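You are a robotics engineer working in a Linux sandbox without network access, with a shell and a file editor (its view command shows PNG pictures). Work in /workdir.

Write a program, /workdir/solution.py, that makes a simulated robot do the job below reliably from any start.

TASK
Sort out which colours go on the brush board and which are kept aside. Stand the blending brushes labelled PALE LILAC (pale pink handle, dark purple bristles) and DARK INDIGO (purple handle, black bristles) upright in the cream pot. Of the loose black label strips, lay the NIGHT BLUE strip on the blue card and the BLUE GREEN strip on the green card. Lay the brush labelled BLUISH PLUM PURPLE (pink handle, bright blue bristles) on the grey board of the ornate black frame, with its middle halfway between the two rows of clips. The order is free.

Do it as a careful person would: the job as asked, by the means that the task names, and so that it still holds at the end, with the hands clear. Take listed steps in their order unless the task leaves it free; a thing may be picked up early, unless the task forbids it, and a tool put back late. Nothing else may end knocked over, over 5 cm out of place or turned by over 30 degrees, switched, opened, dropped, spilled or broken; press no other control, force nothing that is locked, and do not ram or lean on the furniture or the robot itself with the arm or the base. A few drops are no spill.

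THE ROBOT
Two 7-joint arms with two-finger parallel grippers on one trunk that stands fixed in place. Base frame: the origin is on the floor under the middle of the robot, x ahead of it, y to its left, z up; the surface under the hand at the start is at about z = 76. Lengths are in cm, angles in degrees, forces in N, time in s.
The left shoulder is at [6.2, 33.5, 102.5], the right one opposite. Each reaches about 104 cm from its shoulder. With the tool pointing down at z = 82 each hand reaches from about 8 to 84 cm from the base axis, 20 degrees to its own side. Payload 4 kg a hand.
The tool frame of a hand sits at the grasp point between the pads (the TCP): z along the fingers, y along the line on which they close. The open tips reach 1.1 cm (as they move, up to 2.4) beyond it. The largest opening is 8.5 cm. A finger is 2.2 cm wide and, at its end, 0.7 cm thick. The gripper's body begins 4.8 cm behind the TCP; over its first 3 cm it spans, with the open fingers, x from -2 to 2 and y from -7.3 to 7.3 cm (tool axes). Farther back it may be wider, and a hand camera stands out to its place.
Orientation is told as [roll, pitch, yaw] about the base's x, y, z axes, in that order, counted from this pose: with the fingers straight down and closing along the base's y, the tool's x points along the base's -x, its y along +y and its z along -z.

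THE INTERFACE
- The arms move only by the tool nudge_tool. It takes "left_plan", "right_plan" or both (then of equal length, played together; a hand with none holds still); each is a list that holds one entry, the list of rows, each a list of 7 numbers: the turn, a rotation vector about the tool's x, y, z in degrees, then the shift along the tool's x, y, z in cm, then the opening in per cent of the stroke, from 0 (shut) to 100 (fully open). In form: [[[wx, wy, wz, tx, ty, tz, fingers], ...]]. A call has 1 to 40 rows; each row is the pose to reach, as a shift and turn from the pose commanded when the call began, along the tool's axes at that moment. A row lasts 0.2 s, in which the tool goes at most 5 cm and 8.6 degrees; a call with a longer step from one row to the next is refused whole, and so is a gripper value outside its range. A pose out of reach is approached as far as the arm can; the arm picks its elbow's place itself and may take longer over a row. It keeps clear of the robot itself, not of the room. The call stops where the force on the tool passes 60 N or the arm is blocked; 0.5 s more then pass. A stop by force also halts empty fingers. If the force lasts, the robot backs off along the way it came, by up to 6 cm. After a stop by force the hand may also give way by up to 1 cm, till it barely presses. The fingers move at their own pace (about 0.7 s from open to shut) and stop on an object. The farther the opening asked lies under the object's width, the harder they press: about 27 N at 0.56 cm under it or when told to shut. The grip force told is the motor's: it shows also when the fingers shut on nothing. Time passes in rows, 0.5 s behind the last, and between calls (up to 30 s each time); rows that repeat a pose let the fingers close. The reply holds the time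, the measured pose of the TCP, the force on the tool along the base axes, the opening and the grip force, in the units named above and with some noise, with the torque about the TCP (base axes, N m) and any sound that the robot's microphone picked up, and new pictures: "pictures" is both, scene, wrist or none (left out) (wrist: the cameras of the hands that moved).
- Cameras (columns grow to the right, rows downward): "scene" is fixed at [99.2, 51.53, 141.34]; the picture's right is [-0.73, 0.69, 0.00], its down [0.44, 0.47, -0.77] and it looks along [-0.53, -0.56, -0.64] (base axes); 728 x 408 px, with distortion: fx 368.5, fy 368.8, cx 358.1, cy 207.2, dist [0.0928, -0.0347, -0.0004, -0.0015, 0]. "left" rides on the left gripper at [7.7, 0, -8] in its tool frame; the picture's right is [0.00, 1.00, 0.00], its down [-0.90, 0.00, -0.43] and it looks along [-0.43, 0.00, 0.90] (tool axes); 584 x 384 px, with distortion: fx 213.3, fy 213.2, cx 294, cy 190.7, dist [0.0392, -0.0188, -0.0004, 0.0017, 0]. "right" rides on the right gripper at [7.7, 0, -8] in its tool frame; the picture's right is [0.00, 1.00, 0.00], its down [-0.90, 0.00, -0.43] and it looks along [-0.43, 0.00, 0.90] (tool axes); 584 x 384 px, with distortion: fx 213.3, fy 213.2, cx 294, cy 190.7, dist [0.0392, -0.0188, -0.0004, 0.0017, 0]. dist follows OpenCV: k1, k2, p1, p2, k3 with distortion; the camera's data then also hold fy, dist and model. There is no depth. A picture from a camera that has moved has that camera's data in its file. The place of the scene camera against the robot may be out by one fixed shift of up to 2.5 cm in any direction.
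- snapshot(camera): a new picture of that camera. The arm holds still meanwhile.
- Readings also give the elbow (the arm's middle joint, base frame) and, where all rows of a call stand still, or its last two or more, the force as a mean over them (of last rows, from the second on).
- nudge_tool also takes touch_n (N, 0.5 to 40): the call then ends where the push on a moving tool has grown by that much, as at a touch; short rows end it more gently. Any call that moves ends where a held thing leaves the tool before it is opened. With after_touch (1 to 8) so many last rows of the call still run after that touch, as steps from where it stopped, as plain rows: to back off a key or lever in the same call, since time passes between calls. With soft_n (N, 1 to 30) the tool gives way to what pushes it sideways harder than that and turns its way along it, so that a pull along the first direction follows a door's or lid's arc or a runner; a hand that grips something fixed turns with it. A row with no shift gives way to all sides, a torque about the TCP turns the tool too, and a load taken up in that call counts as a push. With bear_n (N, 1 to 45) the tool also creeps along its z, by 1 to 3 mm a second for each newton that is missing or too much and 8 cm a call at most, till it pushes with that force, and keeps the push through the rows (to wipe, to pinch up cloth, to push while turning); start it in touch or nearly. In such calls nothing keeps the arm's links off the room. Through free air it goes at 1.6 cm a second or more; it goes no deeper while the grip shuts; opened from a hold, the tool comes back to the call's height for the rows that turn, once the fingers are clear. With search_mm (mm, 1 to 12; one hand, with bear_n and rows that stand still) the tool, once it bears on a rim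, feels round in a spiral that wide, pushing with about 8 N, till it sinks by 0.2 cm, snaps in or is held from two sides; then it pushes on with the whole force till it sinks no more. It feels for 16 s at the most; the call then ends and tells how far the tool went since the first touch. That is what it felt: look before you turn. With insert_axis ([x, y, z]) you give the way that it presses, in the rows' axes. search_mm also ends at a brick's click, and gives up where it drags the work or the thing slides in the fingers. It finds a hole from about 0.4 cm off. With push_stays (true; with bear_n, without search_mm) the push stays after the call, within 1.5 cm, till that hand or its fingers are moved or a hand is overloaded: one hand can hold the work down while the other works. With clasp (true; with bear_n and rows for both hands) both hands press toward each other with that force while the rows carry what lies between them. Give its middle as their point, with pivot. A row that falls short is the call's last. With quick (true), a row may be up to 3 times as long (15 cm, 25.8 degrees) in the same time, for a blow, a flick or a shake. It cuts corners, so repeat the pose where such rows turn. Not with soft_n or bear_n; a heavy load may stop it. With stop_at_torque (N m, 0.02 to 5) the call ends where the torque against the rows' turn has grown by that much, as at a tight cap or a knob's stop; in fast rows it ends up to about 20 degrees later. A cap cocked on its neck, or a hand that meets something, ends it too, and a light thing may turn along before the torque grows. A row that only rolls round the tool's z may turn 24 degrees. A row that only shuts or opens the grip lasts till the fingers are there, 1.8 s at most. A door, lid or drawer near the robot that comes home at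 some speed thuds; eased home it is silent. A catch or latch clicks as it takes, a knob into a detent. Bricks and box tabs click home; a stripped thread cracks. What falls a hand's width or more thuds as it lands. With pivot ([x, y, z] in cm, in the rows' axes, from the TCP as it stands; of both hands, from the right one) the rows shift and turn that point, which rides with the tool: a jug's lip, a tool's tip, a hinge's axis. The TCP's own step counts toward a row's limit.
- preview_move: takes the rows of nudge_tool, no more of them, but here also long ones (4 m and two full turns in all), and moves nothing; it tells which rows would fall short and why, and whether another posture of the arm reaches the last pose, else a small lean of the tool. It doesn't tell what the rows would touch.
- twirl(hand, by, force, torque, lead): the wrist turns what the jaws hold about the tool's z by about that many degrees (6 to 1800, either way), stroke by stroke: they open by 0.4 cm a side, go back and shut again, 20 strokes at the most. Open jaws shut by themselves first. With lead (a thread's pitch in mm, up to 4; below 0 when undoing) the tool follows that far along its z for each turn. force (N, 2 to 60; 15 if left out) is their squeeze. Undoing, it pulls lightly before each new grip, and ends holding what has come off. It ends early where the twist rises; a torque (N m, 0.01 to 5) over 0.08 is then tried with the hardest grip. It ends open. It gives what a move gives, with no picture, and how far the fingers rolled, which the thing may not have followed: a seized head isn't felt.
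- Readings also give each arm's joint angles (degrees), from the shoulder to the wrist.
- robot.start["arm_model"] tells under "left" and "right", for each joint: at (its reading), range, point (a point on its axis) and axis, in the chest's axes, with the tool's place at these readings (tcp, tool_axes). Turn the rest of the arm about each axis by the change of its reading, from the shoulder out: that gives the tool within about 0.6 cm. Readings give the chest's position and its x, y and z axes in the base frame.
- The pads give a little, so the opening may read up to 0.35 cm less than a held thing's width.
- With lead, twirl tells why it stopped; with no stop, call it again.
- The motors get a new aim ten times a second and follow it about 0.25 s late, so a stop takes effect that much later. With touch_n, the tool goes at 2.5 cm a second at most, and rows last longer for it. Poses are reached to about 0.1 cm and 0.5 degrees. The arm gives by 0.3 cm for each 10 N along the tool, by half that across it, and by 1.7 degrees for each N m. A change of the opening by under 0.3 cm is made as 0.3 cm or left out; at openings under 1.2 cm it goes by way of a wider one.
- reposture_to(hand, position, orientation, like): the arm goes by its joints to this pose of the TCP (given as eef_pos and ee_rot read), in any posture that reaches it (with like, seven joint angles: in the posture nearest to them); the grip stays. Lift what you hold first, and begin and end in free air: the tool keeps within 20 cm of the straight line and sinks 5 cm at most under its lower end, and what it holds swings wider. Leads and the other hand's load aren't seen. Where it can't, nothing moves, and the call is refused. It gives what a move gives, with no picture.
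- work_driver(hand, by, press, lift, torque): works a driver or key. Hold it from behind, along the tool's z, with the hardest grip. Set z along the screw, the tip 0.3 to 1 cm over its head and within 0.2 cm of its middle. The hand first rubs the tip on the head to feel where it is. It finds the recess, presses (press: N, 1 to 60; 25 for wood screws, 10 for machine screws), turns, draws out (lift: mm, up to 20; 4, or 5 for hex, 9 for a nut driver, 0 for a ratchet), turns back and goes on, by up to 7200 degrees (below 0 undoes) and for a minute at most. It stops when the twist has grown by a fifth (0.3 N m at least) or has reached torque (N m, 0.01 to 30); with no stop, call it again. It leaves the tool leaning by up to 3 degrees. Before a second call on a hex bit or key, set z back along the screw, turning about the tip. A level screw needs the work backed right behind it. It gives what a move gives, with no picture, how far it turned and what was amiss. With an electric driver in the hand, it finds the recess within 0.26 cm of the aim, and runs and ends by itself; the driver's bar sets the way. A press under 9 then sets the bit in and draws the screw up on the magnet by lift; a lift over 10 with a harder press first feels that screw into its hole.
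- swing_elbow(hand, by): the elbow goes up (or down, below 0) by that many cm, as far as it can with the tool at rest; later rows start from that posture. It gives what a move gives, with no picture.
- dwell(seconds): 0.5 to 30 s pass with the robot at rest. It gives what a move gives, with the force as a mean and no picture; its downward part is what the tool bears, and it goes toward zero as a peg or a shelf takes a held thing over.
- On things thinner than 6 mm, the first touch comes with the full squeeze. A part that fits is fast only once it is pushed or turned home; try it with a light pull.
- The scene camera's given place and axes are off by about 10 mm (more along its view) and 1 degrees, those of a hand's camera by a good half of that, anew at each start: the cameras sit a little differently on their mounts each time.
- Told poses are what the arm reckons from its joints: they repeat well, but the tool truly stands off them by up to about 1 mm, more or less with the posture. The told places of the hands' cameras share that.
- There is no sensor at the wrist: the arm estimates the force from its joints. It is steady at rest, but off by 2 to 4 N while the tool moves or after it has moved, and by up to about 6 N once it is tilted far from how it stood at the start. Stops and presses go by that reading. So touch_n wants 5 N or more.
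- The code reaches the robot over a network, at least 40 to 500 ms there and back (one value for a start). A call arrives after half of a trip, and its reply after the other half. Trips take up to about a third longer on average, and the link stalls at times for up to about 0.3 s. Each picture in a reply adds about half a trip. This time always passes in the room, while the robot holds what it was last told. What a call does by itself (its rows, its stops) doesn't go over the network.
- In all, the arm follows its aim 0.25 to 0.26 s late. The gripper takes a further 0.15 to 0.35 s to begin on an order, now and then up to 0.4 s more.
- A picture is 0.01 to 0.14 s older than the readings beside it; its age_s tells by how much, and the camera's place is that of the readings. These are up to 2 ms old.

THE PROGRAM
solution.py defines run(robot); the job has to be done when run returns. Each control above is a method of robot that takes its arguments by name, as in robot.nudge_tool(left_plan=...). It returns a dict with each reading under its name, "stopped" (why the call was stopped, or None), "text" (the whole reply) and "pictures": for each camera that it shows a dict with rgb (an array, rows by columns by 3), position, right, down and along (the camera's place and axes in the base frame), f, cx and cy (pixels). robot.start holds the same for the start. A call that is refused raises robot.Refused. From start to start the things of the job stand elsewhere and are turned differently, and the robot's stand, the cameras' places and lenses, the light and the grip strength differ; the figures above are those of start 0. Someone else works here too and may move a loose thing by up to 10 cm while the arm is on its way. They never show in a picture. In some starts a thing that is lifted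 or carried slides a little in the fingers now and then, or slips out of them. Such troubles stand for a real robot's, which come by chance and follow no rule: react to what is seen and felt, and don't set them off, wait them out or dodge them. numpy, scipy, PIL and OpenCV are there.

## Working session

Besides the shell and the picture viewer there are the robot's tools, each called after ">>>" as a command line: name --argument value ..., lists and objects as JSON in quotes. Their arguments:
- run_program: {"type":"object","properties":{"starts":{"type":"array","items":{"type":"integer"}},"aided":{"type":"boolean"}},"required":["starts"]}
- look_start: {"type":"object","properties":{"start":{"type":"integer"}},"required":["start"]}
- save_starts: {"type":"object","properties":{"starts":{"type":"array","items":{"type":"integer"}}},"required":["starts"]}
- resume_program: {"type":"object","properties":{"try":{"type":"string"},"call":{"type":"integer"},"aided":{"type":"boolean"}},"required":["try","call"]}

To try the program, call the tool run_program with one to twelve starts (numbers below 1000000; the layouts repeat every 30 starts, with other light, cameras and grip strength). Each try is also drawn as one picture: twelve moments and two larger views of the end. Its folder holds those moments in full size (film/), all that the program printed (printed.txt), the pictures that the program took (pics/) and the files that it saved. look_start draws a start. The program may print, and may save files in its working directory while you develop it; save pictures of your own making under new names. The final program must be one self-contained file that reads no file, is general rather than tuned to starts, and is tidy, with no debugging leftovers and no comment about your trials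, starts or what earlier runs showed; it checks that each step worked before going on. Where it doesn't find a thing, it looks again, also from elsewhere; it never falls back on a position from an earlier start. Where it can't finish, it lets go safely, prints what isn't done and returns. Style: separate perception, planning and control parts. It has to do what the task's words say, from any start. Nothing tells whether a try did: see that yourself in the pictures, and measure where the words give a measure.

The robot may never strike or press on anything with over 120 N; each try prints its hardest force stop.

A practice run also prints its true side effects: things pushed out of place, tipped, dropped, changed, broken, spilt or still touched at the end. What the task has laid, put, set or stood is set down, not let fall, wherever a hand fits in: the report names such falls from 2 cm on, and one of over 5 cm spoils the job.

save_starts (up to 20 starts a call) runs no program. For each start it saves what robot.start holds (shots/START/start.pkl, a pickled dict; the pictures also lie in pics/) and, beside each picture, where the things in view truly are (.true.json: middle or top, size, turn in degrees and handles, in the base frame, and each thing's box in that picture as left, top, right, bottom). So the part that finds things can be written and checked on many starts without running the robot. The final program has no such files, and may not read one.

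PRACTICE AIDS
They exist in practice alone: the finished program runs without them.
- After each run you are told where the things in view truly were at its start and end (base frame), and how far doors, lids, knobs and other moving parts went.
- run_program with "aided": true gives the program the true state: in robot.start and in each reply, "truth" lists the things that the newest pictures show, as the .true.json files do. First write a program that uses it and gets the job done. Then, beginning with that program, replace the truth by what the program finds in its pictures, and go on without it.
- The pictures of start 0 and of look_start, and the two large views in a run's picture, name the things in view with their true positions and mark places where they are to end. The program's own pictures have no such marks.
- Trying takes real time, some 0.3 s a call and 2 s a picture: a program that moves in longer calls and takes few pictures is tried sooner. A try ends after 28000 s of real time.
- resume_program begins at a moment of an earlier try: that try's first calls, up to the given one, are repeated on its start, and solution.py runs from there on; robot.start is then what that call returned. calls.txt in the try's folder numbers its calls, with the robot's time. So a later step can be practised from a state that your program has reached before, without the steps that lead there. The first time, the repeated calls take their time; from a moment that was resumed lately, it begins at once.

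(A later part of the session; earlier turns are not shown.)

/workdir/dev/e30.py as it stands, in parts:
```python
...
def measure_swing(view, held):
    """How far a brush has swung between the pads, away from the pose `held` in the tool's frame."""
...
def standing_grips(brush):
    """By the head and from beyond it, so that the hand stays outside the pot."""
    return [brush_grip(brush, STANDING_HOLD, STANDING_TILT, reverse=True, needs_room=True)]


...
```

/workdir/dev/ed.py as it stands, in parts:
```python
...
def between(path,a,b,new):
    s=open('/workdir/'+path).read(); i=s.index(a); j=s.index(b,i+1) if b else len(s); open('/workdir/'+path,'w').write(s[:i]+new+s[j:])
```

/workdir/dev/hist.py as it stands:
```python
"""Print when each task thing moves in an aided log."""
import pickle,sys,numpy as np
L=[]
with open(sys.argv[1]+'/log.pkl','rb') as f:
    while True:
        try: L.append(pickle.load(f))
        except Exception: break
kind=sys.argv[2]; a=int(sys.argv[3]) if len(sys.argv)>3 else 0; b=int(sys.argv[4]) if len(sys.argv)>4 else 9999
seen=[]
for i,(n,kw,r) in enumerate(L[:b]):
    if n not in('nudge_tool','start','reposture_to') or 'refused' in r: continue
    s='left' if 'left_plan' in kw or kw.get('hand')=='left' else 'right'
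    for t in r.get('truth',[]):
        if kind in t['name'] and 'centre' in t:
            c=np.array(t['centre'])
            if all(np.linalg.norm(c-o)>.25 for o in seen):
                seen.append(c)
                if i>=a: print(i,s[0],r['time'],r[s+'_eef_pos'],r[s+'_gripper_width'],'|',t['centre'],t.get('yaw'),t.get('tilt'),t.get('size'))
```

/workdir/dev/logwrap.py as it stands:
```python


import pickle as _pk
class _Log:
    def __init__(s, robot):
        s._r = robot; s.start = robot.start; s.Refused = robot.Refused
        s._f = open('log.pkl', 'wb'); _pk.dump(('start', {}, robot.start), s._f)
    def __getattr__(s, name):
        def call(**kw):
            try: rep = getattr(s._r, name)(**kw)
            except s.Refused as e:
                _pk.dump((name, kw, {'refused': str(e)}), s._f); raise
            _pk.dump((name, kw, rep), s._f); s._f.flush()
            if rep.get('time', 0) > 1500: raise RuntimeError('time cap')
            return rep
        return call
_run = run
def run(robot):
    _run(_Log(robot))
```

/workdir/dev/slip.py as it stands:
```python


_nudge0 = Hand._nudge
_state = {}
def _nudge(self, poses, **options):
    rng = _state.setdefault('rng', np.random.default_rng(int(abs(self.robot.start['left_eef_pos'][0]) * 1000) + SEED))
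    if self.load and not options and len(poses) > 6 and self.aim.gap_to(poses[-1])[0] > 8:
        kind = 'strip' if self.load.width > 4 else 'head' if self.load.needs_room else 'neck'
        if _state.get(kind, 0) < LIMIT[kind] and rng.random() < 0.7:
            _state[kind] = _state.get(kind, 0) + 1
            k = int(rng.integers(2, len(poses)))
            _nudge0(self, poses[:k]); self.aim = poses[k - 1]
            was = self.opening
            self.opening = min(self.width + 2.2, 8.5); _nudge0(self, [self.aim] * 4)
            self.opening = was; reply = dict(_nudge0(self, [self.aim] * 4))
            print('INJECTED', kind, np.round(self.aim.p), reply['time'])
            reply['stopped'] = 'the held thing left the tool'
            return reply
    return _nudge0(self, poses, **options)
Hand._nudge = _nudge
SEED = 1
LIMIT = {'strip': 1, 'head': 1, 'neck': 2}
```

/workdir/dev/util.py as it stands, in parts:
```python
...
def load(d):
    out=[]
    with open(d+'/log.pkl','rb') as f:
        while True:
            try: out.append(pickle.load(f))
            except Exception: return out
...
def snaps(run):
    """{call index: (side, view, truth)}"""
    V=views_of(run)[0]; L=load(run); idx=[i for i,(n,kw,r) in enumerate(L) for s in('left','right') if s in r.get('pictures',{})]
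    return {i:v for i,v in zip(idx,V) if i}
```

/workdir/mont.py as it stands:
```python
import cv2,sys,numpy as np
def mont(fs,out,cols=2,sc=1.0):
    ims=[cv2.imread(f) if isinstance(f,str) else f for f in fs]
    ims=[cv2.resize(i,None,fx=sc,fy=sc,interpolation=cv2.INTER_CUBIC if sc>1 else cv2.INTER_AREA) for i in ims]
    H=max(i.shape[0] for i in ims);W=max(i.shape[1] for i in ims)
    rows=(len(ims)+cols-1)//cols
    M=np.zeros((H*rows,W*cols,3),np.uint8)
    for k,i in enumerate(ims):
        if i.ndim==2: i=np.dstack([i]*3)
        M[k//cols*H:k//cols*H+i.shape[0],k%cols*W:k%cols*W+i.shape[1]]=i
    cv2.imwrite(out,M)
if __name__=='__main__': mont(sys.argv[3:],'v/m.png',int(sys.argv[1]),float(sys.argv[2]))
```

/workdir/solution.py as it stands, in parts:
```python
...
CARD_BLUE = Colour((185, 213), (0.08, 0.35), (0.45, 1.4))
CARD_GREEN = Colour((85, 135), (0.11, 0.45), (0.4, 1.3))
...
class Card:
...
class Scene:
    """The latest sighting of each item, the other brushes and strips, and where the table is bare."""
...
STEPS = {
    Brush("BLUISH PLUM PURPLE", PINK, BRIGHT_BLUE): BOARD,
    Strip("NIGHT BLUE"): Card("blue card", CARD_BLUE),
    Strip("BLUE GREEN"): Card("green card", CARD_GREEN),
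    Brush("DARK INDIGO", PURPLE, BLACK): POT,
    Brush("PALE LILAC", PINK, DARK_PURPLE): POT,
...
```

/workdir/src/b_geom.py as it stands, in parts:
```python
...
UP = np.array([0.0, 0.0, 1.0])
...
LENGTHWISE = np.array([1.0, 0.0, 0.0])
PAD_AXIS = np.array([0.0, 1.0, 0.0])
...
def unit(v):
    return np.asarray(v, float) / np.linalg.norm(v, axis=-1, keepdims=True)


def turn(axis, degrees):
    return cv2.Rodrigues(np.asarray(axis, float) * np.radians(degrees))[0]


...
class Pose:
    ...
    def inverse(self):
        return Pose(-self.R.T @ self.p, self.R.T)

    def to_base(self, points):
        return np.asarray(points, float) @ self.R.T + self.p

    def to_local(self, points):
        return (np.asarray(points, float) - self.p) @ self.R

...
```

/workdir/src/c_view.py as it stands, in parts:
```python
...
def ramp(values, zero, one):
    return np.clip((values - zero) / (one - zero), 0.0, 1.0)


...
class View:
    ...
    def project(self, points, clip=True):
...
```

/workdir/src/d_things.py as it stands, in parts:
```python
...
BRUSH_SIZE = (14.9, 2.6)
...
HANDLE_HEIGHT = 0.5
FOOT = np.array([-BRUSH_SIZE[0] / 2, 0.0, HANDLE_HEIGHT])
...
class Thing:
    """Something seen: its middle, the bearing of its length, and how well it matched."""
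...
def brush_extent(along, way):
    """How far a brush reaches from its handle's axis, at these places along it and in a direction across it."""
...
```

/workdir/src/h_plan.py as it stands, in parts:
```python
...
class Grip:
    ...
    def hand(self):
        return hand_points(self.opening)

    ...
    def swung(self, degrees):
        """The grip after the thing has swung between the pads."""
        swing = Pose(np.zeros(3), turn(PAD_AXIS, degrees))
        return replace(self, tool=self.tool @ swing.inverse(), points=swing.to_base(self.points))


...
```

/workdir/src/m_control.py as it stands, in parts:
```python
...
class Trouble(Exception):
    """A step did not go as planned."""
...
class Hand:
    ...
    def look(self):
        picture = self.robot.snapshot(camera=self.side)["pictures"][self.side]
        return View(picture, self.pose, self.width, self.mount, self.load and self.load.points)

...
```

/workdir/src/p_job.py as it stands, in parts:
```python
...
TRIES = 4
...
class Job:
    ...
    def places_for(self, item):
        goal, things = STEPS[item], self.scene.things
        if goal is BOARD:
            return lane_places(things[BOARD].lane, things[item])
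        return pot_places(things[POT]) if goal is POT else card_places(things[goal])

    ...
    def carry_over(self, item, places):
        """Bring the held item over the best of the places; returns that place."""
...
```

View /workdir/v/m.png

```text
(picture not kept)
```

```bash
cd /workdir; grep -q MARK7 dev/e30.py || cat >> dev/e30.py <<'E'
# MARK7
between(D,'def measure_swing(','# ---------------------------------------------------------------- strips','''def measure_swing(views, held):
    """How far a brush has swung between the pads, away from the pose `held` in the tool's frame.

    The view with the clearest outline of the handle decides; of equal ones, the latest.
    """
    along = np.r_[FOOT[0]:-7.0:0.03, -7.0:-2.0:0.15][:, None]
    axis = held.to_base(along * LENGTHWISE + HANDLE_HEIGHT * UP)
    edge = brush_extent(along, PAD_AXIS @ held.R) * PAD_AXIS
    outline = np.vstack([(axis - edge)[::-1], axis + edge])

    def clarity(view, swing):
        pixels = view.project(view.tool.to_base(outline @ turn(PAD_AXIS, swing).T), clip=False)
        across = unit(np.gradient(pixels, axis=0))[:, ::-1] * [1, -1]
        pixels = pixels + np.arange(-4, 5)[:, None, None] * [1, 0]
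        sides = [cv2.remap(view.rgb, np.float32(pixels + side * across), None, cv2.INTER_LINEAR) for side in (1, -1)]
        return ramp(np.linalg.norm(sides[0] - sides[1], axis=2), 0.0, 0.25).mean(axis=1).max()

    def rate(swing):
        return max(clarity(view, swing) + 0.04 * k for k, view in enumerate(views)) - 0.001 * abs(swing)

    return max(range(-35, 36), key=rate)


''')
between(J,'''        hand = self.hand
        for _ in range(TRIES):
            place, view = self.carry_over(brush''','''        raise Trouble(f"{brush.name} does not keep''','''        hand, views = self.hand, []
        for slack in range(TRIES):
            place = self.carry_over(brush, self.places_for(brush))
            views.append(hand.look())
            swing = measure_swing(views, hand.load.tool.inverse())
            if -2 - slack < swing < 3:
                return place, views[-1]
            hand.load = hand.load.swung(swing)
''')
E
python dev/e30.py; cat > dev/ev_held.py <<'E'
exec(open('/workdir/dev/util.py').read())
g=standing_grips(Thing(np.zeros(3),0,BRUSH_SIZE))[0]
for run in sys.argv[1:]:
    out=[]; last=-9
    for i,(s,v,T) in snaps(run).items():
        if not 2.2<v.opening<2.8: continue
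        B=[t for t in T if t['name']=='blending brush' and np.linalg.norm(v.tool.to_local(t['centre']))<8]
        if not B: continue
        if i-last>6: cur=g; tot=0; V=[]
        last=i; V.append(v)
        nom=v.tool@g.tool.inverse(); true=B[0]['tilt']-np.degrees(np.arccos(nom.R[2,2]))
        sw=measure_swing(V,cur.tool.inverse()); cur=cur.swung(sw); tot+=sw
        out.append('%d: %.0f/%d'%(i,-true,tot))
    print(run[5:],' | '.join(out))
E
(OMP_NUM_THREADS=1 python dev/ev_held.py runs/027_* runs/024_* > /tmp/h.txt 2>&1) & OMP_NUM_THREADS=1 python dev/ev_held.py runs/028_start17 runs/023_*; wait; cat /tmp/h.txt
```

```text
028_start17 72: -0/1 | 108: -17/3 | 161: -0/-1 | 164: -1/0 | 167: -0/0 | 170: -0/0 | 201: -0/-15 | 204: -0/1 | 207: -0/1 | 210: -0/1 | 240: -2/-3 | 243: -2/-2 | 246: -1/-2 | 249: -1/-2 | 279: -0/-14 | 282: -0/2 | 285: -1/2 | 288: -0/2 | 321: -0/-14 | 324: -0/2 | 327: -0/2 | 330: -0/2 | 363: -0/-15 | 366: -1/0 | 369: -1/0 | 372: -1/0 | 408: 0/-14 | 412: 0/2 | 415: 0/2 | 418: 0/2 | 450: -1/-15 | 453: -1/0 | 456: -1/0 | 459: -0/1 | 490: -0/-14 | 493: -1/0 | 496: -1/0 | 499: -1/0 | 529: -20/-13 | 532: -20/-13 | 536: -20/-19 | 539: -19/-19 | 567: -17/4
023_start13 176: 1/1 | 227: 0/0
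023_start15 178: -0/1 | 231: -13/-14 | 234: -13/-12 | 237: -12/-12
023_start22 170: -0/0 | 223: 1/2
023_start25 167: -0/1 | 219: 0/1
023_start26 179: -0/-1 | 233: -1/0
023_start29 172: -14/-14 | 223: -1/-1
027_start18 210: -0/1 | 263: 1/1
027_start47 181: -0/0 | 234: -3/-2
024_start10 179: 1/1 | 227: -0/2
024_start12 198: 0/1 | 252: 0/1
024_start14 214: -0/0 | 265: -1/-1
024_start16 172: 1/0 | 221: 0/1
024_start17 242: -0/0 | 566: -3/1
024_start18 286: 1/1 | 339: -13/-11 | 342: -12/-11
024_start19 173: -0/1 | 225: -20/-20 | 228: -21/-20
024_start29 172: -0/0 | 226: 1/1
```

```bash
cd /workdir; python dev/e30.py; cat > dev/brushonly.py <<'E'


# development only: the three brushes
for _k in list(STEPS):
    if isinstance(_k, Strip): del STEPS[_k]
_survey0 = Scene.note_survey
Scene.note_survey = lambda self, items, views: _survey0(self, {*items, Card("blue card", CARD_BLUE), Card("green card", CARD_GREEN)}, views)
E
sed -i "s/^LIMIT = .*/LIMIT = {'strip': 1, 'head': 2, 'neck': 2}/" dev/slip.py; cat src/*.py dev/brushonly.py dev/slip.py dev/logwrap.py > solution.py; python -c "import solution"
```

```text
(no output)
```

>>> run_program --starts '[23,28,24,27]' --aided true

```text
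start 23: the program ran to its end; ended at 900 s after 470 calls; force stops 0; side effects: none; picture: runs/029_start23/film.png
truly, at the start (base frame, cm): blending brush middle [62.5, 2.1, 77.2], turned 9.0 degrees; brush pot middle [37.0, 28.3, 81.0], turned -80.0 degrees; blending brush middle [62.2, -12.9, 77.2], turned 4.0 degrees; label strip middle [65.8, -28.6, 76.1], its own corners [[66.3, -25.3, 76.3], [64.5, -31.6, 76.3], [65.3, -31.9, 76.3], [67.1, -25.6, 76.3]], 100% lying open; blank card middle [32.3, -0.1, 76.0], turned 2.0 degrees; label strip middle [61.2, -25.6, 76.1], its own corners [[59.1, -22.5, 76.1], [62.5, -29.2, 76.1], [63.3, -28.7, 76.1], [59.9, -22.1, 76.1]], 100% lying open; blank card middle [29.4, -17.8, 76.0], turned -40.0 degrees; blending brush middle [62.6, -7.3, 77.2], turned 1.0 degrees; board middle top [79.5, 24.0, 76.9], turned -90.0 degrees; label strip middle [49.2, -23.7, 76.0], its own corners [[49.5, -20.0, 76.1], [48.0, -27.2, 76.1], [48.9, -27.4, 76.1], [50.4, -20.2, 76.1]], 100% lying open; label strip middle [52.4, -25.2, 76.1], its own corners [[51.5, -21.8, 76.2], [52.4, -28.7, 76.2], [53.3, -28.6, 76.2], [52.4, -21.7, 76.2]], 100% lying open; label strip middle [55.2, -24.1, 76.1], its own corners [[55.3, -20.6, 76.2], [54.2, -27.5, 76.3], [55.1, -27.6, 76.3], [56.2, -20.7, 76.2]], 100% lying open; loose clip tongue middle [55.7, -36.7, 77.1], turned to -0.0 degrees (shut 0.0, open 28.0); loose clip tongue middle [53.0, -39.8, 77.1], turned to -0.0 degrees (shut 0.0, open 28.0); adhesive clip middle [55.7, -36.8, 76.5], turned -78.0 degrees; adhesive clip middle [53.1, -39.8, 76.5], turned -10.0 degrees
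truly, at the end (base frame, cm): blending brush middle [34.1, 25.2, 83.9], turned -123.0 degrees; brush pot middle [37.0, 28.3, 81.0], turned -80.0 degrees; blending brush middle [36.4, 32.5, 84.0], turned 110.0 degrees; label strip middle [65.8, -28.6, 76.1], its own corners [[66.3, -25.3, 76.3], [64.5, -31.6, 76.3], [65.3, -31.9, 76.3], [67.1, -25.6, 76.3]], 100% lying open; blank card middle [32.3, -0.1, 76.0], turned 2.0 degrees; label strip middle [61.2, -25.6, 76.1], its own corners [[59.1, -22.5, 76.1], [62.5, -29.2, 76.1], [63.3, -28.7, 76.1], [59.9, -22.1, 76.1]], 100% lying open; blank card middle [29.4, -17.8, 76.0], turned -40.0 degrees; blending brush middle [77.9, 23.9, 78.0], turned 90.0 degrees; board middle top [79.5, 24.0, 76.9], turned -90.0 degrees
truly, parts that move: loose clip tongue turns from 0 (shut) to 28 (open) degrees: -0 at the start, -0 to -0 on the way, -0 at the end; loose clip tongue turns from 0 (shut) to 28 (open) degrees: -0 at the start, -0 to -0 on the way, -0 at the end; third lower clip tongue turns from 0 (shut) to 28 (open) degrees: -0 at the start, -0 to -0 on the way, -0 at the end; fourth lower clip tongue turns from 0 (shut) to 28 (open) degrees: -0 at the start, -0 to -0 on the way, -0 at the end; fifth lower clip tongue turns from 0 (shut) to 28 (open) degrees: -0 at the start, -0 to -0 on the way, -0 at the end; second lower clip tongue turns from 0 (shut) to 28 (open) degrees: -0 at the start, -0 to -0 on the way, -0 at the end; sixth lower clip tongue turns from 0 (shut) to 28 (open) degrees: -0 at the start, -0 to -0 on the way, -0 at the end; first lower clip tongue turns from 0 (shut) to 28 (open) degrees: -0 at the start, -0 to -0 on the way, -0 at the end
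INJECTED neck [66. -5. 83.] 107.0
BLUISH PLUM PURPLE: the held thing left the tool
BLUISH PLUM PURPLE: the fingers did not close on BLUISH PLUM PURPLE as they should
BLUISH PLUM PURPLE: the fingers did not close on BLUISH PLUM PURPLE as they should
BLUISH PLUM PURPLE: stopped in row 2 (left hand): the held thing left the tool; the commanded pose is now the measured one
INJECTED neck [73.  3. 84.] 265.2
BLUISH PLUM PURPLE: the held thing left the tool
BLUISH PLUM PURPLE: the fingers did not close on BLUISH PLUM PURPLE as they should
PALE LILAC: the fingers did not close on PALE LILAC as they should
PALE LILAC: the fingers did not close on PALE LILAC as they should
INJECTED head [ 38.  23. 109.] 568.7
PALE LILAC: the held thing left the tool
INJECTED head [44. 11. 89.] 674.6
PALE LILAC: the held thing left the tool
done: BLUISH PLUM PURPLE to the grey board
done: DARK INDIGO to the cream pot
done: PALE LILAC to the cream pot

start 28: the program ran to its end; ended at 1307 s after 534 calls; force stops 0; side effects: none; picture: runs/029_start28/film.png
truly, at the start (base frame, cm): blending brush middle [67.5, 2.1, 77.2], turned 9.0 degrees; brush pot middle [32.1, 14.0, 81.0], turned 142.0 degrees; blending brush middle [67.2, -12.9, 77.2], turned 4.0 degrees; label strip middle [70.8, -28.6, 76.1], its own corners [[71.3, -25.3, 76.3], [69.5, -31.6, 76.3], [70.3, -31.9, 76.3], [72.1, -25.6, 76.3]], 100% lying open; blank card middle [41.9, -9.0, 76.0], turned -73.0 degrees; label strip middle [66.2, -25.6, 76.1], its own corners [[64.1, -22.5, 76.1], [67.5, -29.2, 76.1], [68.3, -28.7, 76.1], [64.9, -22.1, 76.1]], 100% lying open; blank card middle [32.1, -25.7, 76.0], turned -17.0 degrees; blending brush middle [67.6, -7.3, 77.2], turned 1.0 degrees;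 board middle top [84.5, 24.0, 76.9], turned -90.0 degrees; label strip middle [56.0, -10.0, 76.0], its own corners [[54.7, -6.5, 76.1], [56.5, -13.8, 76.1], [57.3, -13.5, 76.1], [55.5, -6.3, 76.1]], 100% lying open; label strip middle [54.2, -23.7, 76.0], its own corners [[54.5, -20.0, 76.1], [53.0, -27.2, 76.1], [53.9, -27.4, 76.1], [55.4, -20.2, 76.1]], 100% lying open; label strip middle [57.4, -25.2, 76.1], its own corners [[56.5, -21.8, 76.2], [57.4, -28.7, 76.2], [58.3, -28.6, 76.2], [57.4, -21.7, 76.2]], 100% lying open; blending brush middle [68.7, -1.0, 77.2], turned -5.0 degrees; label strip middle [60.2, -24.1, 76.1], its own corners [[60.3, -20.6, 76.2], [59.2, -27.5, 76.3], [60.1, -27.6, 76.3], [61.2, -20.7, 76.2]], 100% lying open; blending brush middle [67.8, -4.4, 77.2], turned -1.0 degrees; blending brush middle [72.2, 14.5, 78.1], turned -1.0 degrees
truly, at the end (base frame, cm): blending brush middle [34.1, 10.3, 84.0], turned -48.0 degrees; brush pot middle [32.1, 14.1, 81.0], turned 142.0 degrees; blending brush middle [29.8, 19.5, 82.5], turned -60.0 degrees; label strip middle [70.8, -28.6, 76.1], its own corners [[71.3, -25.3, 76.3], [69.5, -31.6, 76.3], [70.3, -31.9, 76.3], [72.1, -25.6, 76.3]], 100% lying open; blank card middle [41.9, -9.0, 76.0], turned -73.0 degrees; label strip middle [66.2, -25.6, 76.1], its own corners [[64.1, -22.5, 76.1], [67.5, -29.2, 76.1], [68.3, -28.7, 76.1], [64.9, -22.1, 76.1]], 100% lying open; blank card middle [32.1, -25.7, 76.0], turned -17.0 degrees; blending brush middle [82.8, 24.0, 78.1], turned 90.0 degrees; board middle top [84.5, 24.0, 76.9], turned -90.0 degrees
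truly, parts that move: loose clip tongue turns from 0 (shut) to 28 (open) degrees: -0 at the start, -0 to -0 on the way, -0 at the end; loose clip tongue turns from 0 (shut) to 28 (open) degrees: -0 at the start, -0 to -0 on the way, -0 at the end; loose clip tongue turns from 0 (shut) to 28 (open) degrees: -0 at the start, -0 to -0 on the way, -0 at the end; third lower clip tongue turns from 0 (shut) to 28 (open) degrees: -0 at the start, -0 to -0 on the way, -0 at the end; fourth lower clip tongue turns from 0 (shut) to 28 (open) degrees: -0 at the start, -0 to -0 on the way, -0 at the end; fifth lower clip tongue turns from 0 (shut) to 28 (open) degrees: -0 at the start, -0 to -0 on the way, -0 at the end; second lower clip tongue turns from 0 (shut) to 28 (open) degrees: -0 at the start, -0 to -0 on the way, -0 at the end; sixth lower clip tongue turns from 0 (shut) to 28 (open) degrees: -0 at the start, -0 to -0 on the way, -0 at the end
INJECTED head [ 41.  19. 104.] 419.1
PALE LILAC: the held thing left the tool
PALE LILAC: no bare spot from which PALE LILAC could go on
PALE LILAC: no bare spot from which PALE LILAC could go on
PALE LILAC: the left hand has met something
PALE LILAC: the left hand has met something
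PALE LILAC: the left hand has met something
INJECTED neck [ 31.  19. 103.] 818.8
DARK INDIGO: the held thing left the tool
INJECTED neck [ 31.  16. 103.] 880.2
DARK INDIGO: the held thing left the tool
DARK INDIGO: DARK INDIGO does not keep still in the grip
PALE LILAC: stopped in row 5 (left hand): the held thing left the tool; the commanded pose is now the measured one
INJECTED head [45. 14. 88.] 1198.4
PALE LILAC: the held thing left the tool
done: BLUISH PLUM PURPLE to the grey board
done: DARK INDIGO to the cream pot
done: PALE LILAC to the cream pot

start 24: the program ran to its end; ended at 778 s after 323 calls; force stops 0; side effects: none; picture: runs/029_start24/film.png
truly, at the start (base frame, cm): blending brush middle [62.5, 7.1, 77.2], turned 9.0 degrees; brush pot middle [26.4, 30.1, 81.0], turned -119.0 degrees; blending brush middle [62.2, -7.9, 77.2], turned 4.0 degrees; label strip middle [65.8, -23.6, 76.1], its own corners [[66.3, -20.3, 76.3], [64.5, -26.6, 76.3], [65.3, -26.9, 76.3], [67.1, -20.6, 76.3]], 100% lying open; blank card middle [36.1, 7.6, 76.0], turned 151.0 degrees; label strip middle [61.2, -20.6, 76.1], its own corners [[59.1, -17.5, 76.1], [62.5, -24.2, 76.1], [63.3, -23.7, 76.1], [59.9, -17.1, 76.1]], 100% lying open; blank card middle [35.8, -33.0, 76.0], turned 82.0 degrees; blending brush middle [62.6, -2.3, 77.2], turned 1.0 degrees; board middle top [79.5, 29.0, 76.9], turned -90.0 degrees; label strip middle [49.2, -18.7, 76.0], its own corners [[49.5, -15.0, 76.1], [48.0, -22.2, 76.1], [48.9, -22.4, 76.1], [50.4, -15.2, 76.1]], 100% lying open; label strip middle [52.4, -20.2, 76.1], its own corners [[51.5, -16.8, 76.2], [52.4, -23.7, 76.2], [53.3, -23.6, 76.2], [52.4, -16.7, 76.2]], 100% lying open; label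 strip middle [55.2, -19.1, 76.1], its own corners [[55.3, -15.6, 76.2], [54.2, -22.5, 76.3], [55.1, -22.6, 76.3], [56.2, -15.7, 76.2]], 100% lying open; loose clip tongue middle [53.0, -34.8, 77.1], turned to -0.0 degrees (shut 0.0, open 28.0); loose clip tongue middle [55.7, -31.7, 77.1], turned to -0.0 degrees (shut 0.0, open 28.0); adhesive clip middle [53.1, -34.8, 76.5], turned -10.0 degrees; adhesive clip middle [55.7, -31.8, 76.5], turned -78.0 degrees
truly, at the end (base frame, cm): blending brush middle [25.7, 26.0, 83.9], turned -99.0 degrees; brush pot middle [26.4, 30.1, 81.0], turned -119.0 degrees; blending brush middle [25.8, 34.2, 84.0], turned 98.0 degrees; label strip middle [65.8, -23.6, 76.1], its own corners [[66.3, -20.3, 76.3], [64.5, -26.6, 76.3], [65.3, -26.9, 76.3], [67.1, -20.6, 76.3]], 100% lying open; blank card middle [36.1, 7.6, 76.0], turned 151.0 degrees; label strip middle [61.2, -20.6, 76.1], its own corners [[59.1, -17.5, 76.1], [62.5, -24.2, 76.1], [63.3, -23.7, 76.1], [59.9, -17.1, 76.1]], 100% lying open; blank card middle [35.8, -33.0, 76.0], turned 82.0 degrees; blending brush middle [77.9, 28.9, 78.1], turned 90.0 degrees; board middle top [79.5, 29.0, 76.9], turned -90.0 degrees
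truly, parts that move: loose clip tongue turns from 0 (shut) to 28 (open) degrees: -0 at the start, -0 to -0 on the way, -0 at the end; loose clip tongue turns from 0 (shut) to 28 (open) degrees: -0 at the start, -0 to -0 on the way, -0 at the end; loose clip tongue turns from 0 (shut) to 28 (open) degrees: -0 at the start, -0 to -0 on the way, -0 at the end; fifth lower clip tongue turns from 0 (shut) to 28 (open) degrees: -0 at the start, -0 to -0 on the way, -0 at the end; sixth lower clip tongue turns from 0 (shut) to 28 (open) degrees: -0 at the start, -0 to -0 on the way, -0 at the end; fourth lower clip tongue turns from 0 (shut) to 28 (open) degrees: -0 at the start, -0 to -0 on the way, -0 at the end; third lower clip tongue turns from 0 (shut) to 28 (open) degrees: -0 at the start, -0 to -0 on the way, -0 at the end; second lower clip tongue turns from 0 (shut) to 28 (open) degrees: -0 at the start, -0 to -0 on the way, -0 at the end
INJECTED neck [77. 26. 83.] 132.8
BLUISH PLUM PURPLE: the held thing left the tool
INJECTED neck [ 42. -12.  83.] 248.3
DARK INDIGO: the held thing left the tool
INJECTED head [34. 10. 91.] 313.6
DARK INDIGO: the held thing left the tool
INJECTED head [44.  2. 91.] 432.8
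DARK INDIGO: the held thing left the tool
done: BLUISH PLUM PURPLE to the grey board
done: DARK INDIGO to the cream pot
done: PALE LILAC to the cream pot

start 27: the program ran to its end; ended at 583 s after 278 calls; force stops 0; side effects: none; picture: runs/029_start27/film.png
truly, at the start (base frame, cm): blending brush middle [67.5, 2.1, 77.2], turned 9.0 degrees; brush pot middle [42.6, 26.2, 81.0], turned 12.0 degrees; blending brush middle [67.2, -12.9, 77.2], turned 4.0 degrees; label strip middle [70.8, -28.6, 76.1], its own corners [[71.3, -25.3, 76.3], [69.5, -31.6, 76.3], [70.3, -31.9, 76.3], [72.1, -25.6, 76.3]], 100% lying open; blank card middle [45.8, -0.6, 76.0], turned 166.0 degrees; label strip middle [66.2, -25.6, 76.1], its own corners [[64.1, -22.5, 76.1], [67.5, -29.2, 76.1], [68.3, -28.7, 76.1], [64.9, -22.1, 76.1]], 100% lying open; blank card middle [34.5, -40.2, 76.0], turned -47.0 degrees; blending brush middle [67.6, -7.3, 77.2], turned 1.0 degrees; board middle top [84.5, 24.0, 76.9], turned -90.0 degrees; label strip middle [54.2, -23.7, 76.0], its own corners [[54.5, -20.0, 76.1], [53.0, -27.2, 76.1], [53.9, -27.4, 76.1], [55.4, -20.2, 76.1]], 100% lying open; label strip middle [57.4, -25.2, 76.1], its own corners [[56.5, -21.8, 76.2], [57.4, -28.7, 76.2], [58.3, -28.6, 76.2], [57.4, -21.7, 76.2]], 100% lying open; loose clip tongue middle [58.0, -39.8, 77.1], turned to -0.0 degrees (shut 0.0, open 28.0); loose clip tongue middle [60.7, -36.7, 77.1], turned to -0.0 degrees (shut 0.0, open 28.0); adhesive clip middle [58.1, -39.8, 76.5], turned -10.0 degrees; adhesive clip middle [60.7, -36.8, 76.5], turned -78.0 degrees; label strip middle [60.2, -24.1, 76.1], its own corners [[60.3, -20.6, 76.2], [59.2, -27.5, 76.3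], [60.1, -27.6, 76.3], [61.2, -20.7, 76.2]], 100% lying open
truly, at the end (base frame, cm): blending brush middle [39.3, 23.7, 83.9], turned -138.0 degrees; brush pot middle [42.6, 26.2, 81.0], turned 12.0 degrees; blending brush middle [43.4, 28.7, 84.0], turned 63.0 degrees; label strip middle [70.8, -28.6, 76.1], its own corners [[71.3, -25.3, 76.3], [69.5, -31.6, 76.3], [70.3, -31.9, 76.3], [72.1, -25.6, 76.3]], 100% lying open; blank card middle [45.8, -0.6, 76.0], turned 166.0 degrees; label strip middle [66.2, -25.6, 76.1], its own corners [[64.1, -22.5, 76.1], [67.5, -29.2, 76.1], [68.3, -28.7, 76.1], [64.9, -22.1, 76.1]], 100% lying open; blank card middle [34.5, -40.2, 76.0], turned -47.0 degrees; blending brush middle [83.1, 24.4, 78.1], turned -90.0 degrees; board middle top [84.5, 24.0, 76.9], turned -90.0 degrees
truly, parts that move: loose clip tongue turns from 0 (shut) to 28 (open) degrees: -0 at the start, -0 to -0 on the way, -0 at the end; loose clip tongue turns from 0 (shut) to 28 (open) degrees: -0 at the start, -0 to -0 on the way, -0 at the end; loose clip tongue turns from 0 (shut) to 28 (open) degrees: -0 at the start, -0 to -0 on the way, -0 at the end; fourth lower clip tongue turns from 0 (shut) to 28 (open) degrees: -0 at the start, -0 to -0 on the way, -0 at the end; fifth lower clip tongue turns from 0 (shut) to 28 (open) degrees: -0 at the start, -0 to -0 on the way, -0 at the end; sixth lower clip tongue turns from 0 (shut) to 28 (open) degrees: -0 at the start, -0 to -0 on the way, -0 at the end; third lower clip tongue turns from 0 (shut) to 28 (open) degrees: -0 at the start, -0 to -0 on the way, -0 at the end; second lower clip tongue turns from 0 (shut) to 28 (open) degrees: -0 at the start, -0 to -0 on the way, -0 at the end
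INJECTED neck [70. -5. 83.] 117.6
BLUISH PLUM PURPLE: the held thing left the tool
BLUISH PLUM PURPLE: the fingers did not close on BLUISH PLUM PURPLE as they should
INJECTED neck [74.  5. 83.] 207.3
BLUISH PLUM PURPLE: the held thing left the tool
INJECTED head [ 44.  23. 103.] 358.7
DARK INDIGO: the held thing left the tool
done: BLUISH PLUM PURPLE to the grey board
done: DARK INDIGO to the cream pot
done: PALE LILAC to the cream pot
```

```bash
cd /workdir; python dev/hist.py runs/029_start28 brush 165 | cut -c1-100 | awk 'NR%1==0' | sed 's/\[14.9.*//' | head -70; python - <<'E'
exec(open('/workdir/dev/util.py').read())
print([(i,s[0]) for i,(s,v,T) in snaps('runs/029_start28').items() if i>170])
E
```

```text
168 l 414.2 [41.34, 18.94, 104.26] 2.48 | [38.5, 23.6, 100.3] -65.0 42 
169 l 416.5 [41.38, 18.96, 104.25] 4.68 | [35.5, 10.5, 77.1] -111.0 85 
182 l 448.0 [43.23, 32.08, 86.06] 8.53 | [71.6, 47.6, 77.2] -11.0 0 
197 l 483.0 [51.74, 42.82, 100.7] 8.53 | [72.8, 51.9, 77.2] 8.0 0 
197 l 483.0 [51.74, 42.82, 100.7] 8.53 | [72.4, 55.5, 77.2] -1.0 0 
197 l 483.0 [51.74, 42.82, 100.7] 8.53 | [72.1, 59.2, 77.2] -1.0 0 
240 l 610.0 [33.46, 5.07, 81.7] 3.85 | [33.6, 9.9, 84.0] -76.0 96 
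294 l 748.0 [33.88, 5.02, 82.82] 3.82 | [32.2, 13.8, 81.2] 142.0 2 [9.0, 8.8, 10.0]
295 l 750.4 [33.94, 5.01, 87.83] 3.82 | [32.7, 15.0, 83.0] 103.0 67 
319 r 806.8 [31.17, 19.39, 89.17] 2.66 | [32.4, 14.9, 83.0] 108.0 66 
320 r 808.2 [31.14, 19.36, 89.6] 2.66 | [32.3, 14.8, 83.4] 108.0 66 
321 r 810.8 [30.82, 21.5, 93.01] 2.63 | [31.7, 17.5, 86.5] 105.0 71 
323 r 813.7 [31.07, 18.71, 102.92] 2.63 | [31.8, 16.4, 95.6] 113.0 80 
324 r 816.1 [31.11, 18.76, 102.87] 4.82 | [31.1, 16.2, 82.7] 133.0 122 
343 r 868.9 [28.98, 18.51, 89.6] 2.56 | [31.1, 16.2, 83.2] 132.0 122 
344 r 871.6 [27.8, 20.29, 93.03] 2.56 | [29.9, 18.0, 86.6] 132.0 122 
346 r 875.1 [31.43, 16.03, 103.17] 2.56 | [31.5, 16.3, 96.1] 131.0 94 
347 r 877.6 [31.45, 16.02, 103.12] 4.79 | [32.7, 14.1, 82.9] -59.0 54 
368 r 931.5 [35.35, 9.94, 89.63] 2.27 | [32.7, 14.0, 83.5] -59.0 54 
369 r 934.2 [36.72, 8.3, 92.95] 2.27 | [34.1, 12.4, 86.8] -59.0 54 
371 r 939.3 [34.11, 14.45, 103.17] 2.27 | [32.5, 14.6, 95.5] -17.0 81 
374 r 945.0 [33.18, 12.34, 103.13] 2.27 | [30.9, 17.2, 97.4] -66.0 49 
377 r 950.7 [34.13, 14.44, 103.16] 2.27 | [33.0, 14.7, 95.4] -29.0 84 
380 r 955.5 [37.83, 12.07, 100.92] 2.27 | [33.4, 14.1, 94.8] -27.0 53 
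383 r 960.5 [34.28, 14.6, 103.18] 2.27 | [33.2, 14.9, 95.4] -30.0 84 
386 r 966.2 [33.65, 12.66, 103.13] 2.27 | [30.8, 16.7, 97.0] -57.0 53 
389 r 970.3 [33.05, 12.32, 103.13] 2.27 | [31.4, 18.0, 98.0] -75.0 43 
392 r 974.9 [33.66, 12.68, 103.21] 2.27 | [29.0, 18.9, 102.1] -54.0 10 
398 r 992.9 [33.56, 12.69, 90.61] 2.27 | [28.9, 18.9, 89.5] -54.0 10 
399 r 995.4 [33.59, 12.69, 90.64] 3.85 | [29.8, 19.5, 82.5] -60.0 115 
437 l 1084.9 [33.49, 5.35, 79.12] 2.41 | [35.4, 10.5, 77.5] -111.0 85 
438 l 1087.1 [33.45, 5.32, 82.64] 2.41 | [35.4, 10.5, 81.1] -111.0 85 
440 l 1096.1 [46.25, 9.67, 82.62] 2.38 | [42.0, 6.1, 81.1] 40.0 87 
441 l 1098.7 [46.26, 9.61, 79.16] 2.38 | [42.0, 6.0, 77.6] 40.0 87 
442 l 1101.1 [46.3, 9.58, 78.65] 2.38 | [42.0, 6.0, 77.1] 40.0 87 
458 l 1142.5 [47.16, 10.35, 82.39] 0.0 | [40.1, 9.6, 77.1] 46.0 85 
480 l 1189.3 [44.79, 14.45, 78.88] 2.41 | [40.1, 9.6, 77.5] 46.0 85 
481 l 1191.4 [44.74, 14.48, 82.43] 2.41 | [40.0, 9.6, 81.1] 46.0 85 
483 l 1193.8 [44.79, 14.42, 88.45] 2.41 | [40.1, 9.6, 87.1] 46.0 85 
484 l 1196.0 [44.81, 14.41, 88.41] 4.68 | [46.4, 1.2, 77.1] 29.0 85 
507 l 1243.5 [52.29, 4.56, 78.89] 2.41 | [46.4, 1.2, 77.6] 29.0 85 
508 l 1245.6 [52.28, 4.56, 82.44] 2.41 | [46.4, 1.2, 81.2] 29.0 85 
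510 l 1252.8 [32.6, 11.14, 102.65] 2.38 | [33.1, 12.0, 95.8] -37.0 94 
512 l 1259.2 [32.65, 11.11, 91.53] 2.38 | [33.1, 12.0, 84.7] -38.0 94 
513 l 1261.4 [33.53, 9.62, 91.57] 2.38 | [34.0, 10.5, 84.7] -38.0 94 
514 l 1264.7 [33.48, 9.57, 90.83] 2.38 | [34.0, 10.5, 84.0] -37.0 94 
[(176, 'l'), (180, 'l'), (183, 'l'), (186, 'l'), (189, 'l'), (192, 'l'), (195, 'l'), (198, 'l'), (204, 'r'), (208, 'r'), (214, 'l'), (217, 'l'), (220, 'l'), (223, 'l'), (226, 'l'), (230, 'l'), (234, 'l'), (238, 'l'), (247, 'l'), (250, 'l'), (253, 'l'), (256, 'l'), (260, 'l'), (264, 'l'), (268, 'l'), (274, 'l'), (277, 'l'), (280, 'l'), (284, 'l'), (289, 'l'), (293, 'l'), (299, 'l'), (302, 'l'), (305, 'l'), (308, 'l'), (316, 'r'), (332, 'l'), (339, 'r'), (356, 'l'), (364, 'r'), (372, 'r'), (375, 'r'), (378, 'r'), (381, 'r'), (384, 'r'), (387, 'r'), (390, 'r'), (393, 'r'), (408, 'l'), (411, 'l'), (414, 'l'), (417, 'l'), (420, 'l'), (424, 'l'), (428, 'l'), (432, 'l'), (448, 'l'), (453, 'l'), (463, 'l'), (466, 'l'), (469, 'l'), (472, 'l'), (476, 'l'), (490, 'l'), (493, 'l'), (496, 'l'), (499, 'l'), (503, 'l'), (511, 'l'), (522, 'l'), (525, 'l'), (528, 'l'), (531, 'l')]
```

```bash
cd /workdir && ls && ls src old dev && wc -l src/*.py && cat src/a_head.py src/b_geom.py
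```

```text
dev
mont.py
old
pics
runs
shots
show.sh
solution.py
src
start0
tt.py
v
dev:
base.py
brushonly.py
e1.py
e10.py
e11.py
e2.py
e3.py
e30.py
e4.py
e5.py
e6.py
e7.py
e8.py
e9.py
ed.py
ev.py
ev_47.py
ev_all.py
ev_fallen.py
ev_false.py
ev_find.py
ev_held.py
ev_lane.py
ev_map.py
ev_pot.py
ev_read.py
ev_rim.py
ev_rim2.py
ev_roll.py
ev_stand.py
held_pics.py
hist.py
inhand.py
kin_test.py
lg.py
logwrap.py
mock.py
potonly.py
show.py
slip.py
strip_hist.py
t1.py
t2.py
t3.py
t4.py
tr.py
util.py

old:
src_v1
src_v2
src_v3

src:
a_head.py
b_geom.py
c_view.py
d_things.py
e_scene.py
g_kin.py
h_plan.py
m_control.py
p_job.py
   19 src/a_head.py
  103 src/b_geom.py
  165 src/c_view.py
  535 src/d_things.py
  171 src/e_scene.py
   99 src/g_kin.py
  376 src/h_plan.py
  239 src/m_control.py
  439 src/p_job.py
 2146 total
"""Sort blending brushes and label strips with a two-armed robot.

Parts: geometry, perception (pictures to things), planning (things to poses),
control (poses to robot calls) and the job, which ties them together.
Lengths are in cm and angles in degrees, in the base frame unless said otherwise.
"""
import collections
import contextlib
import functools
import itertools
import warnings
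from dataclasses import dataclass, replace
from typing import Callable

import cv2
import numpy as np
from scipy import ndimage, optimize, spatial
from scipy.spatial.transform import Rotation

# ======================================================================
# Geometry
# ======================================================================

TABLE_Z = 76.0
WORK_AREA = ((14.0, -62.0), (104.0, 62.0))
UP = np.array([0.0, 0.0, 1.0])
TOOL_DOWN = np.diag([-1.0, 1.0, -1.0])
LENGTHWISE = np.array([1.0, 0.0, 0.0])
PAD_AXIS = np.array([0.0, 1.0, 0.0])
FULL_OPENING = 8.5
FINGER_WIDTH = 2.2
FINGER_THICKNESS = 0.7


def unit(v):
    return np.asarray(v, float) / np.linalg.norm(v, axis=-1, keepdims=True)


def turn(axis, degrees):
    return cv2.Rodrigues(np.asarray(axis, float) * np.radians(degrees))[0]


def heading(degrees):
    return np.array([np.cos(np.radians(degrees)), np.sin(np.radians(degrees)), 0.0])


def bearing(v):
    return float(np.degrees(np.arctan2(v[1], v[0])))


def wrap(degrees):
    return (degrees + 180.0) % 360.0 - 180.0


def at_height(point, z):
    return np.array([point[0], point[1], z], float)


def ground_distance(a, b):
    return float(np.hypot(a[0] - b[0], a[1] - b[1]))


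def tool_axes(facing, pitch=0.0):
    """Fingers down, the camera towards `facing`, the fingers pitched that way too."""
    return turn(UP, facing - 180.0) @ turn([0, 1, 0], pitch) @ TOOL_DOWN


def tip_reach(opening):
    """How far the fingertips, which swing on links, stand beyond the TCP."""
    return float(np.sqrt(5.7 ** 2 - ((opening - 1.2) / 2) ** 2) - 3.3)


@dataclass(eq=False)
class Pose:
    p: np.ndarray
    R: np.ndarray

    def __matmul__(self, other):
        return Pose(self.p + self.R @ other.p, self.R @ other.R)

    def inverse(self):
        return Pose(-self.R.T @ self.p, self.R.T)

    def to_base(self, points):
        return np.asarray(points, float) @ self.R.T + self.p

    def to_local(self, points):
        return (np.asarray(points, float) - self.p) @ self.R

    def shifted(self, by):
        return Pose(self.p + by, self.R)

    def raised(self, by):
        return self.shifted(by * UP)

    def backed(self, by):
        return self.shifted(-by * self.R[:, 2])

    def at_height(self, z):
        return Pose(at_height(self.p, z), self.R)

    def pointed(self, along):
        """The pose turned by the least angle that lays its z along a nearby direction."""
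        axis = np.cross(self.R[:, 2], unit(along))
        return Pose(self.p, Rotation.from_quat([*axis, 1.0 + self.R[:, 2] @ unit(along)]).as_matrix() @ self.R)

    def turn_to(self, other):
        return Rotation.from_matrix(self.R.T @ other.R).as_rotvec(degrees=True)

    def gap_to(self, other):
        return np.linalg.norm(other.p - self.p), np.linalg.norm(self.turn_to(other))

    def towards(self, other, share):
        step = Rotation.from_rotvec(share * self.turn_to(other), degrees=True).as_matrix()
        return Pose(self.p + share * (other.p - self.p), self.R @ step)


def pose_with(local_point, at, axes):
    """The tool pose with these axes that brings a point riding with the tool to `at`."""
    return Pose(np.asarray(at, float) - axes @ np.asarray(local_point, float), axes)
```

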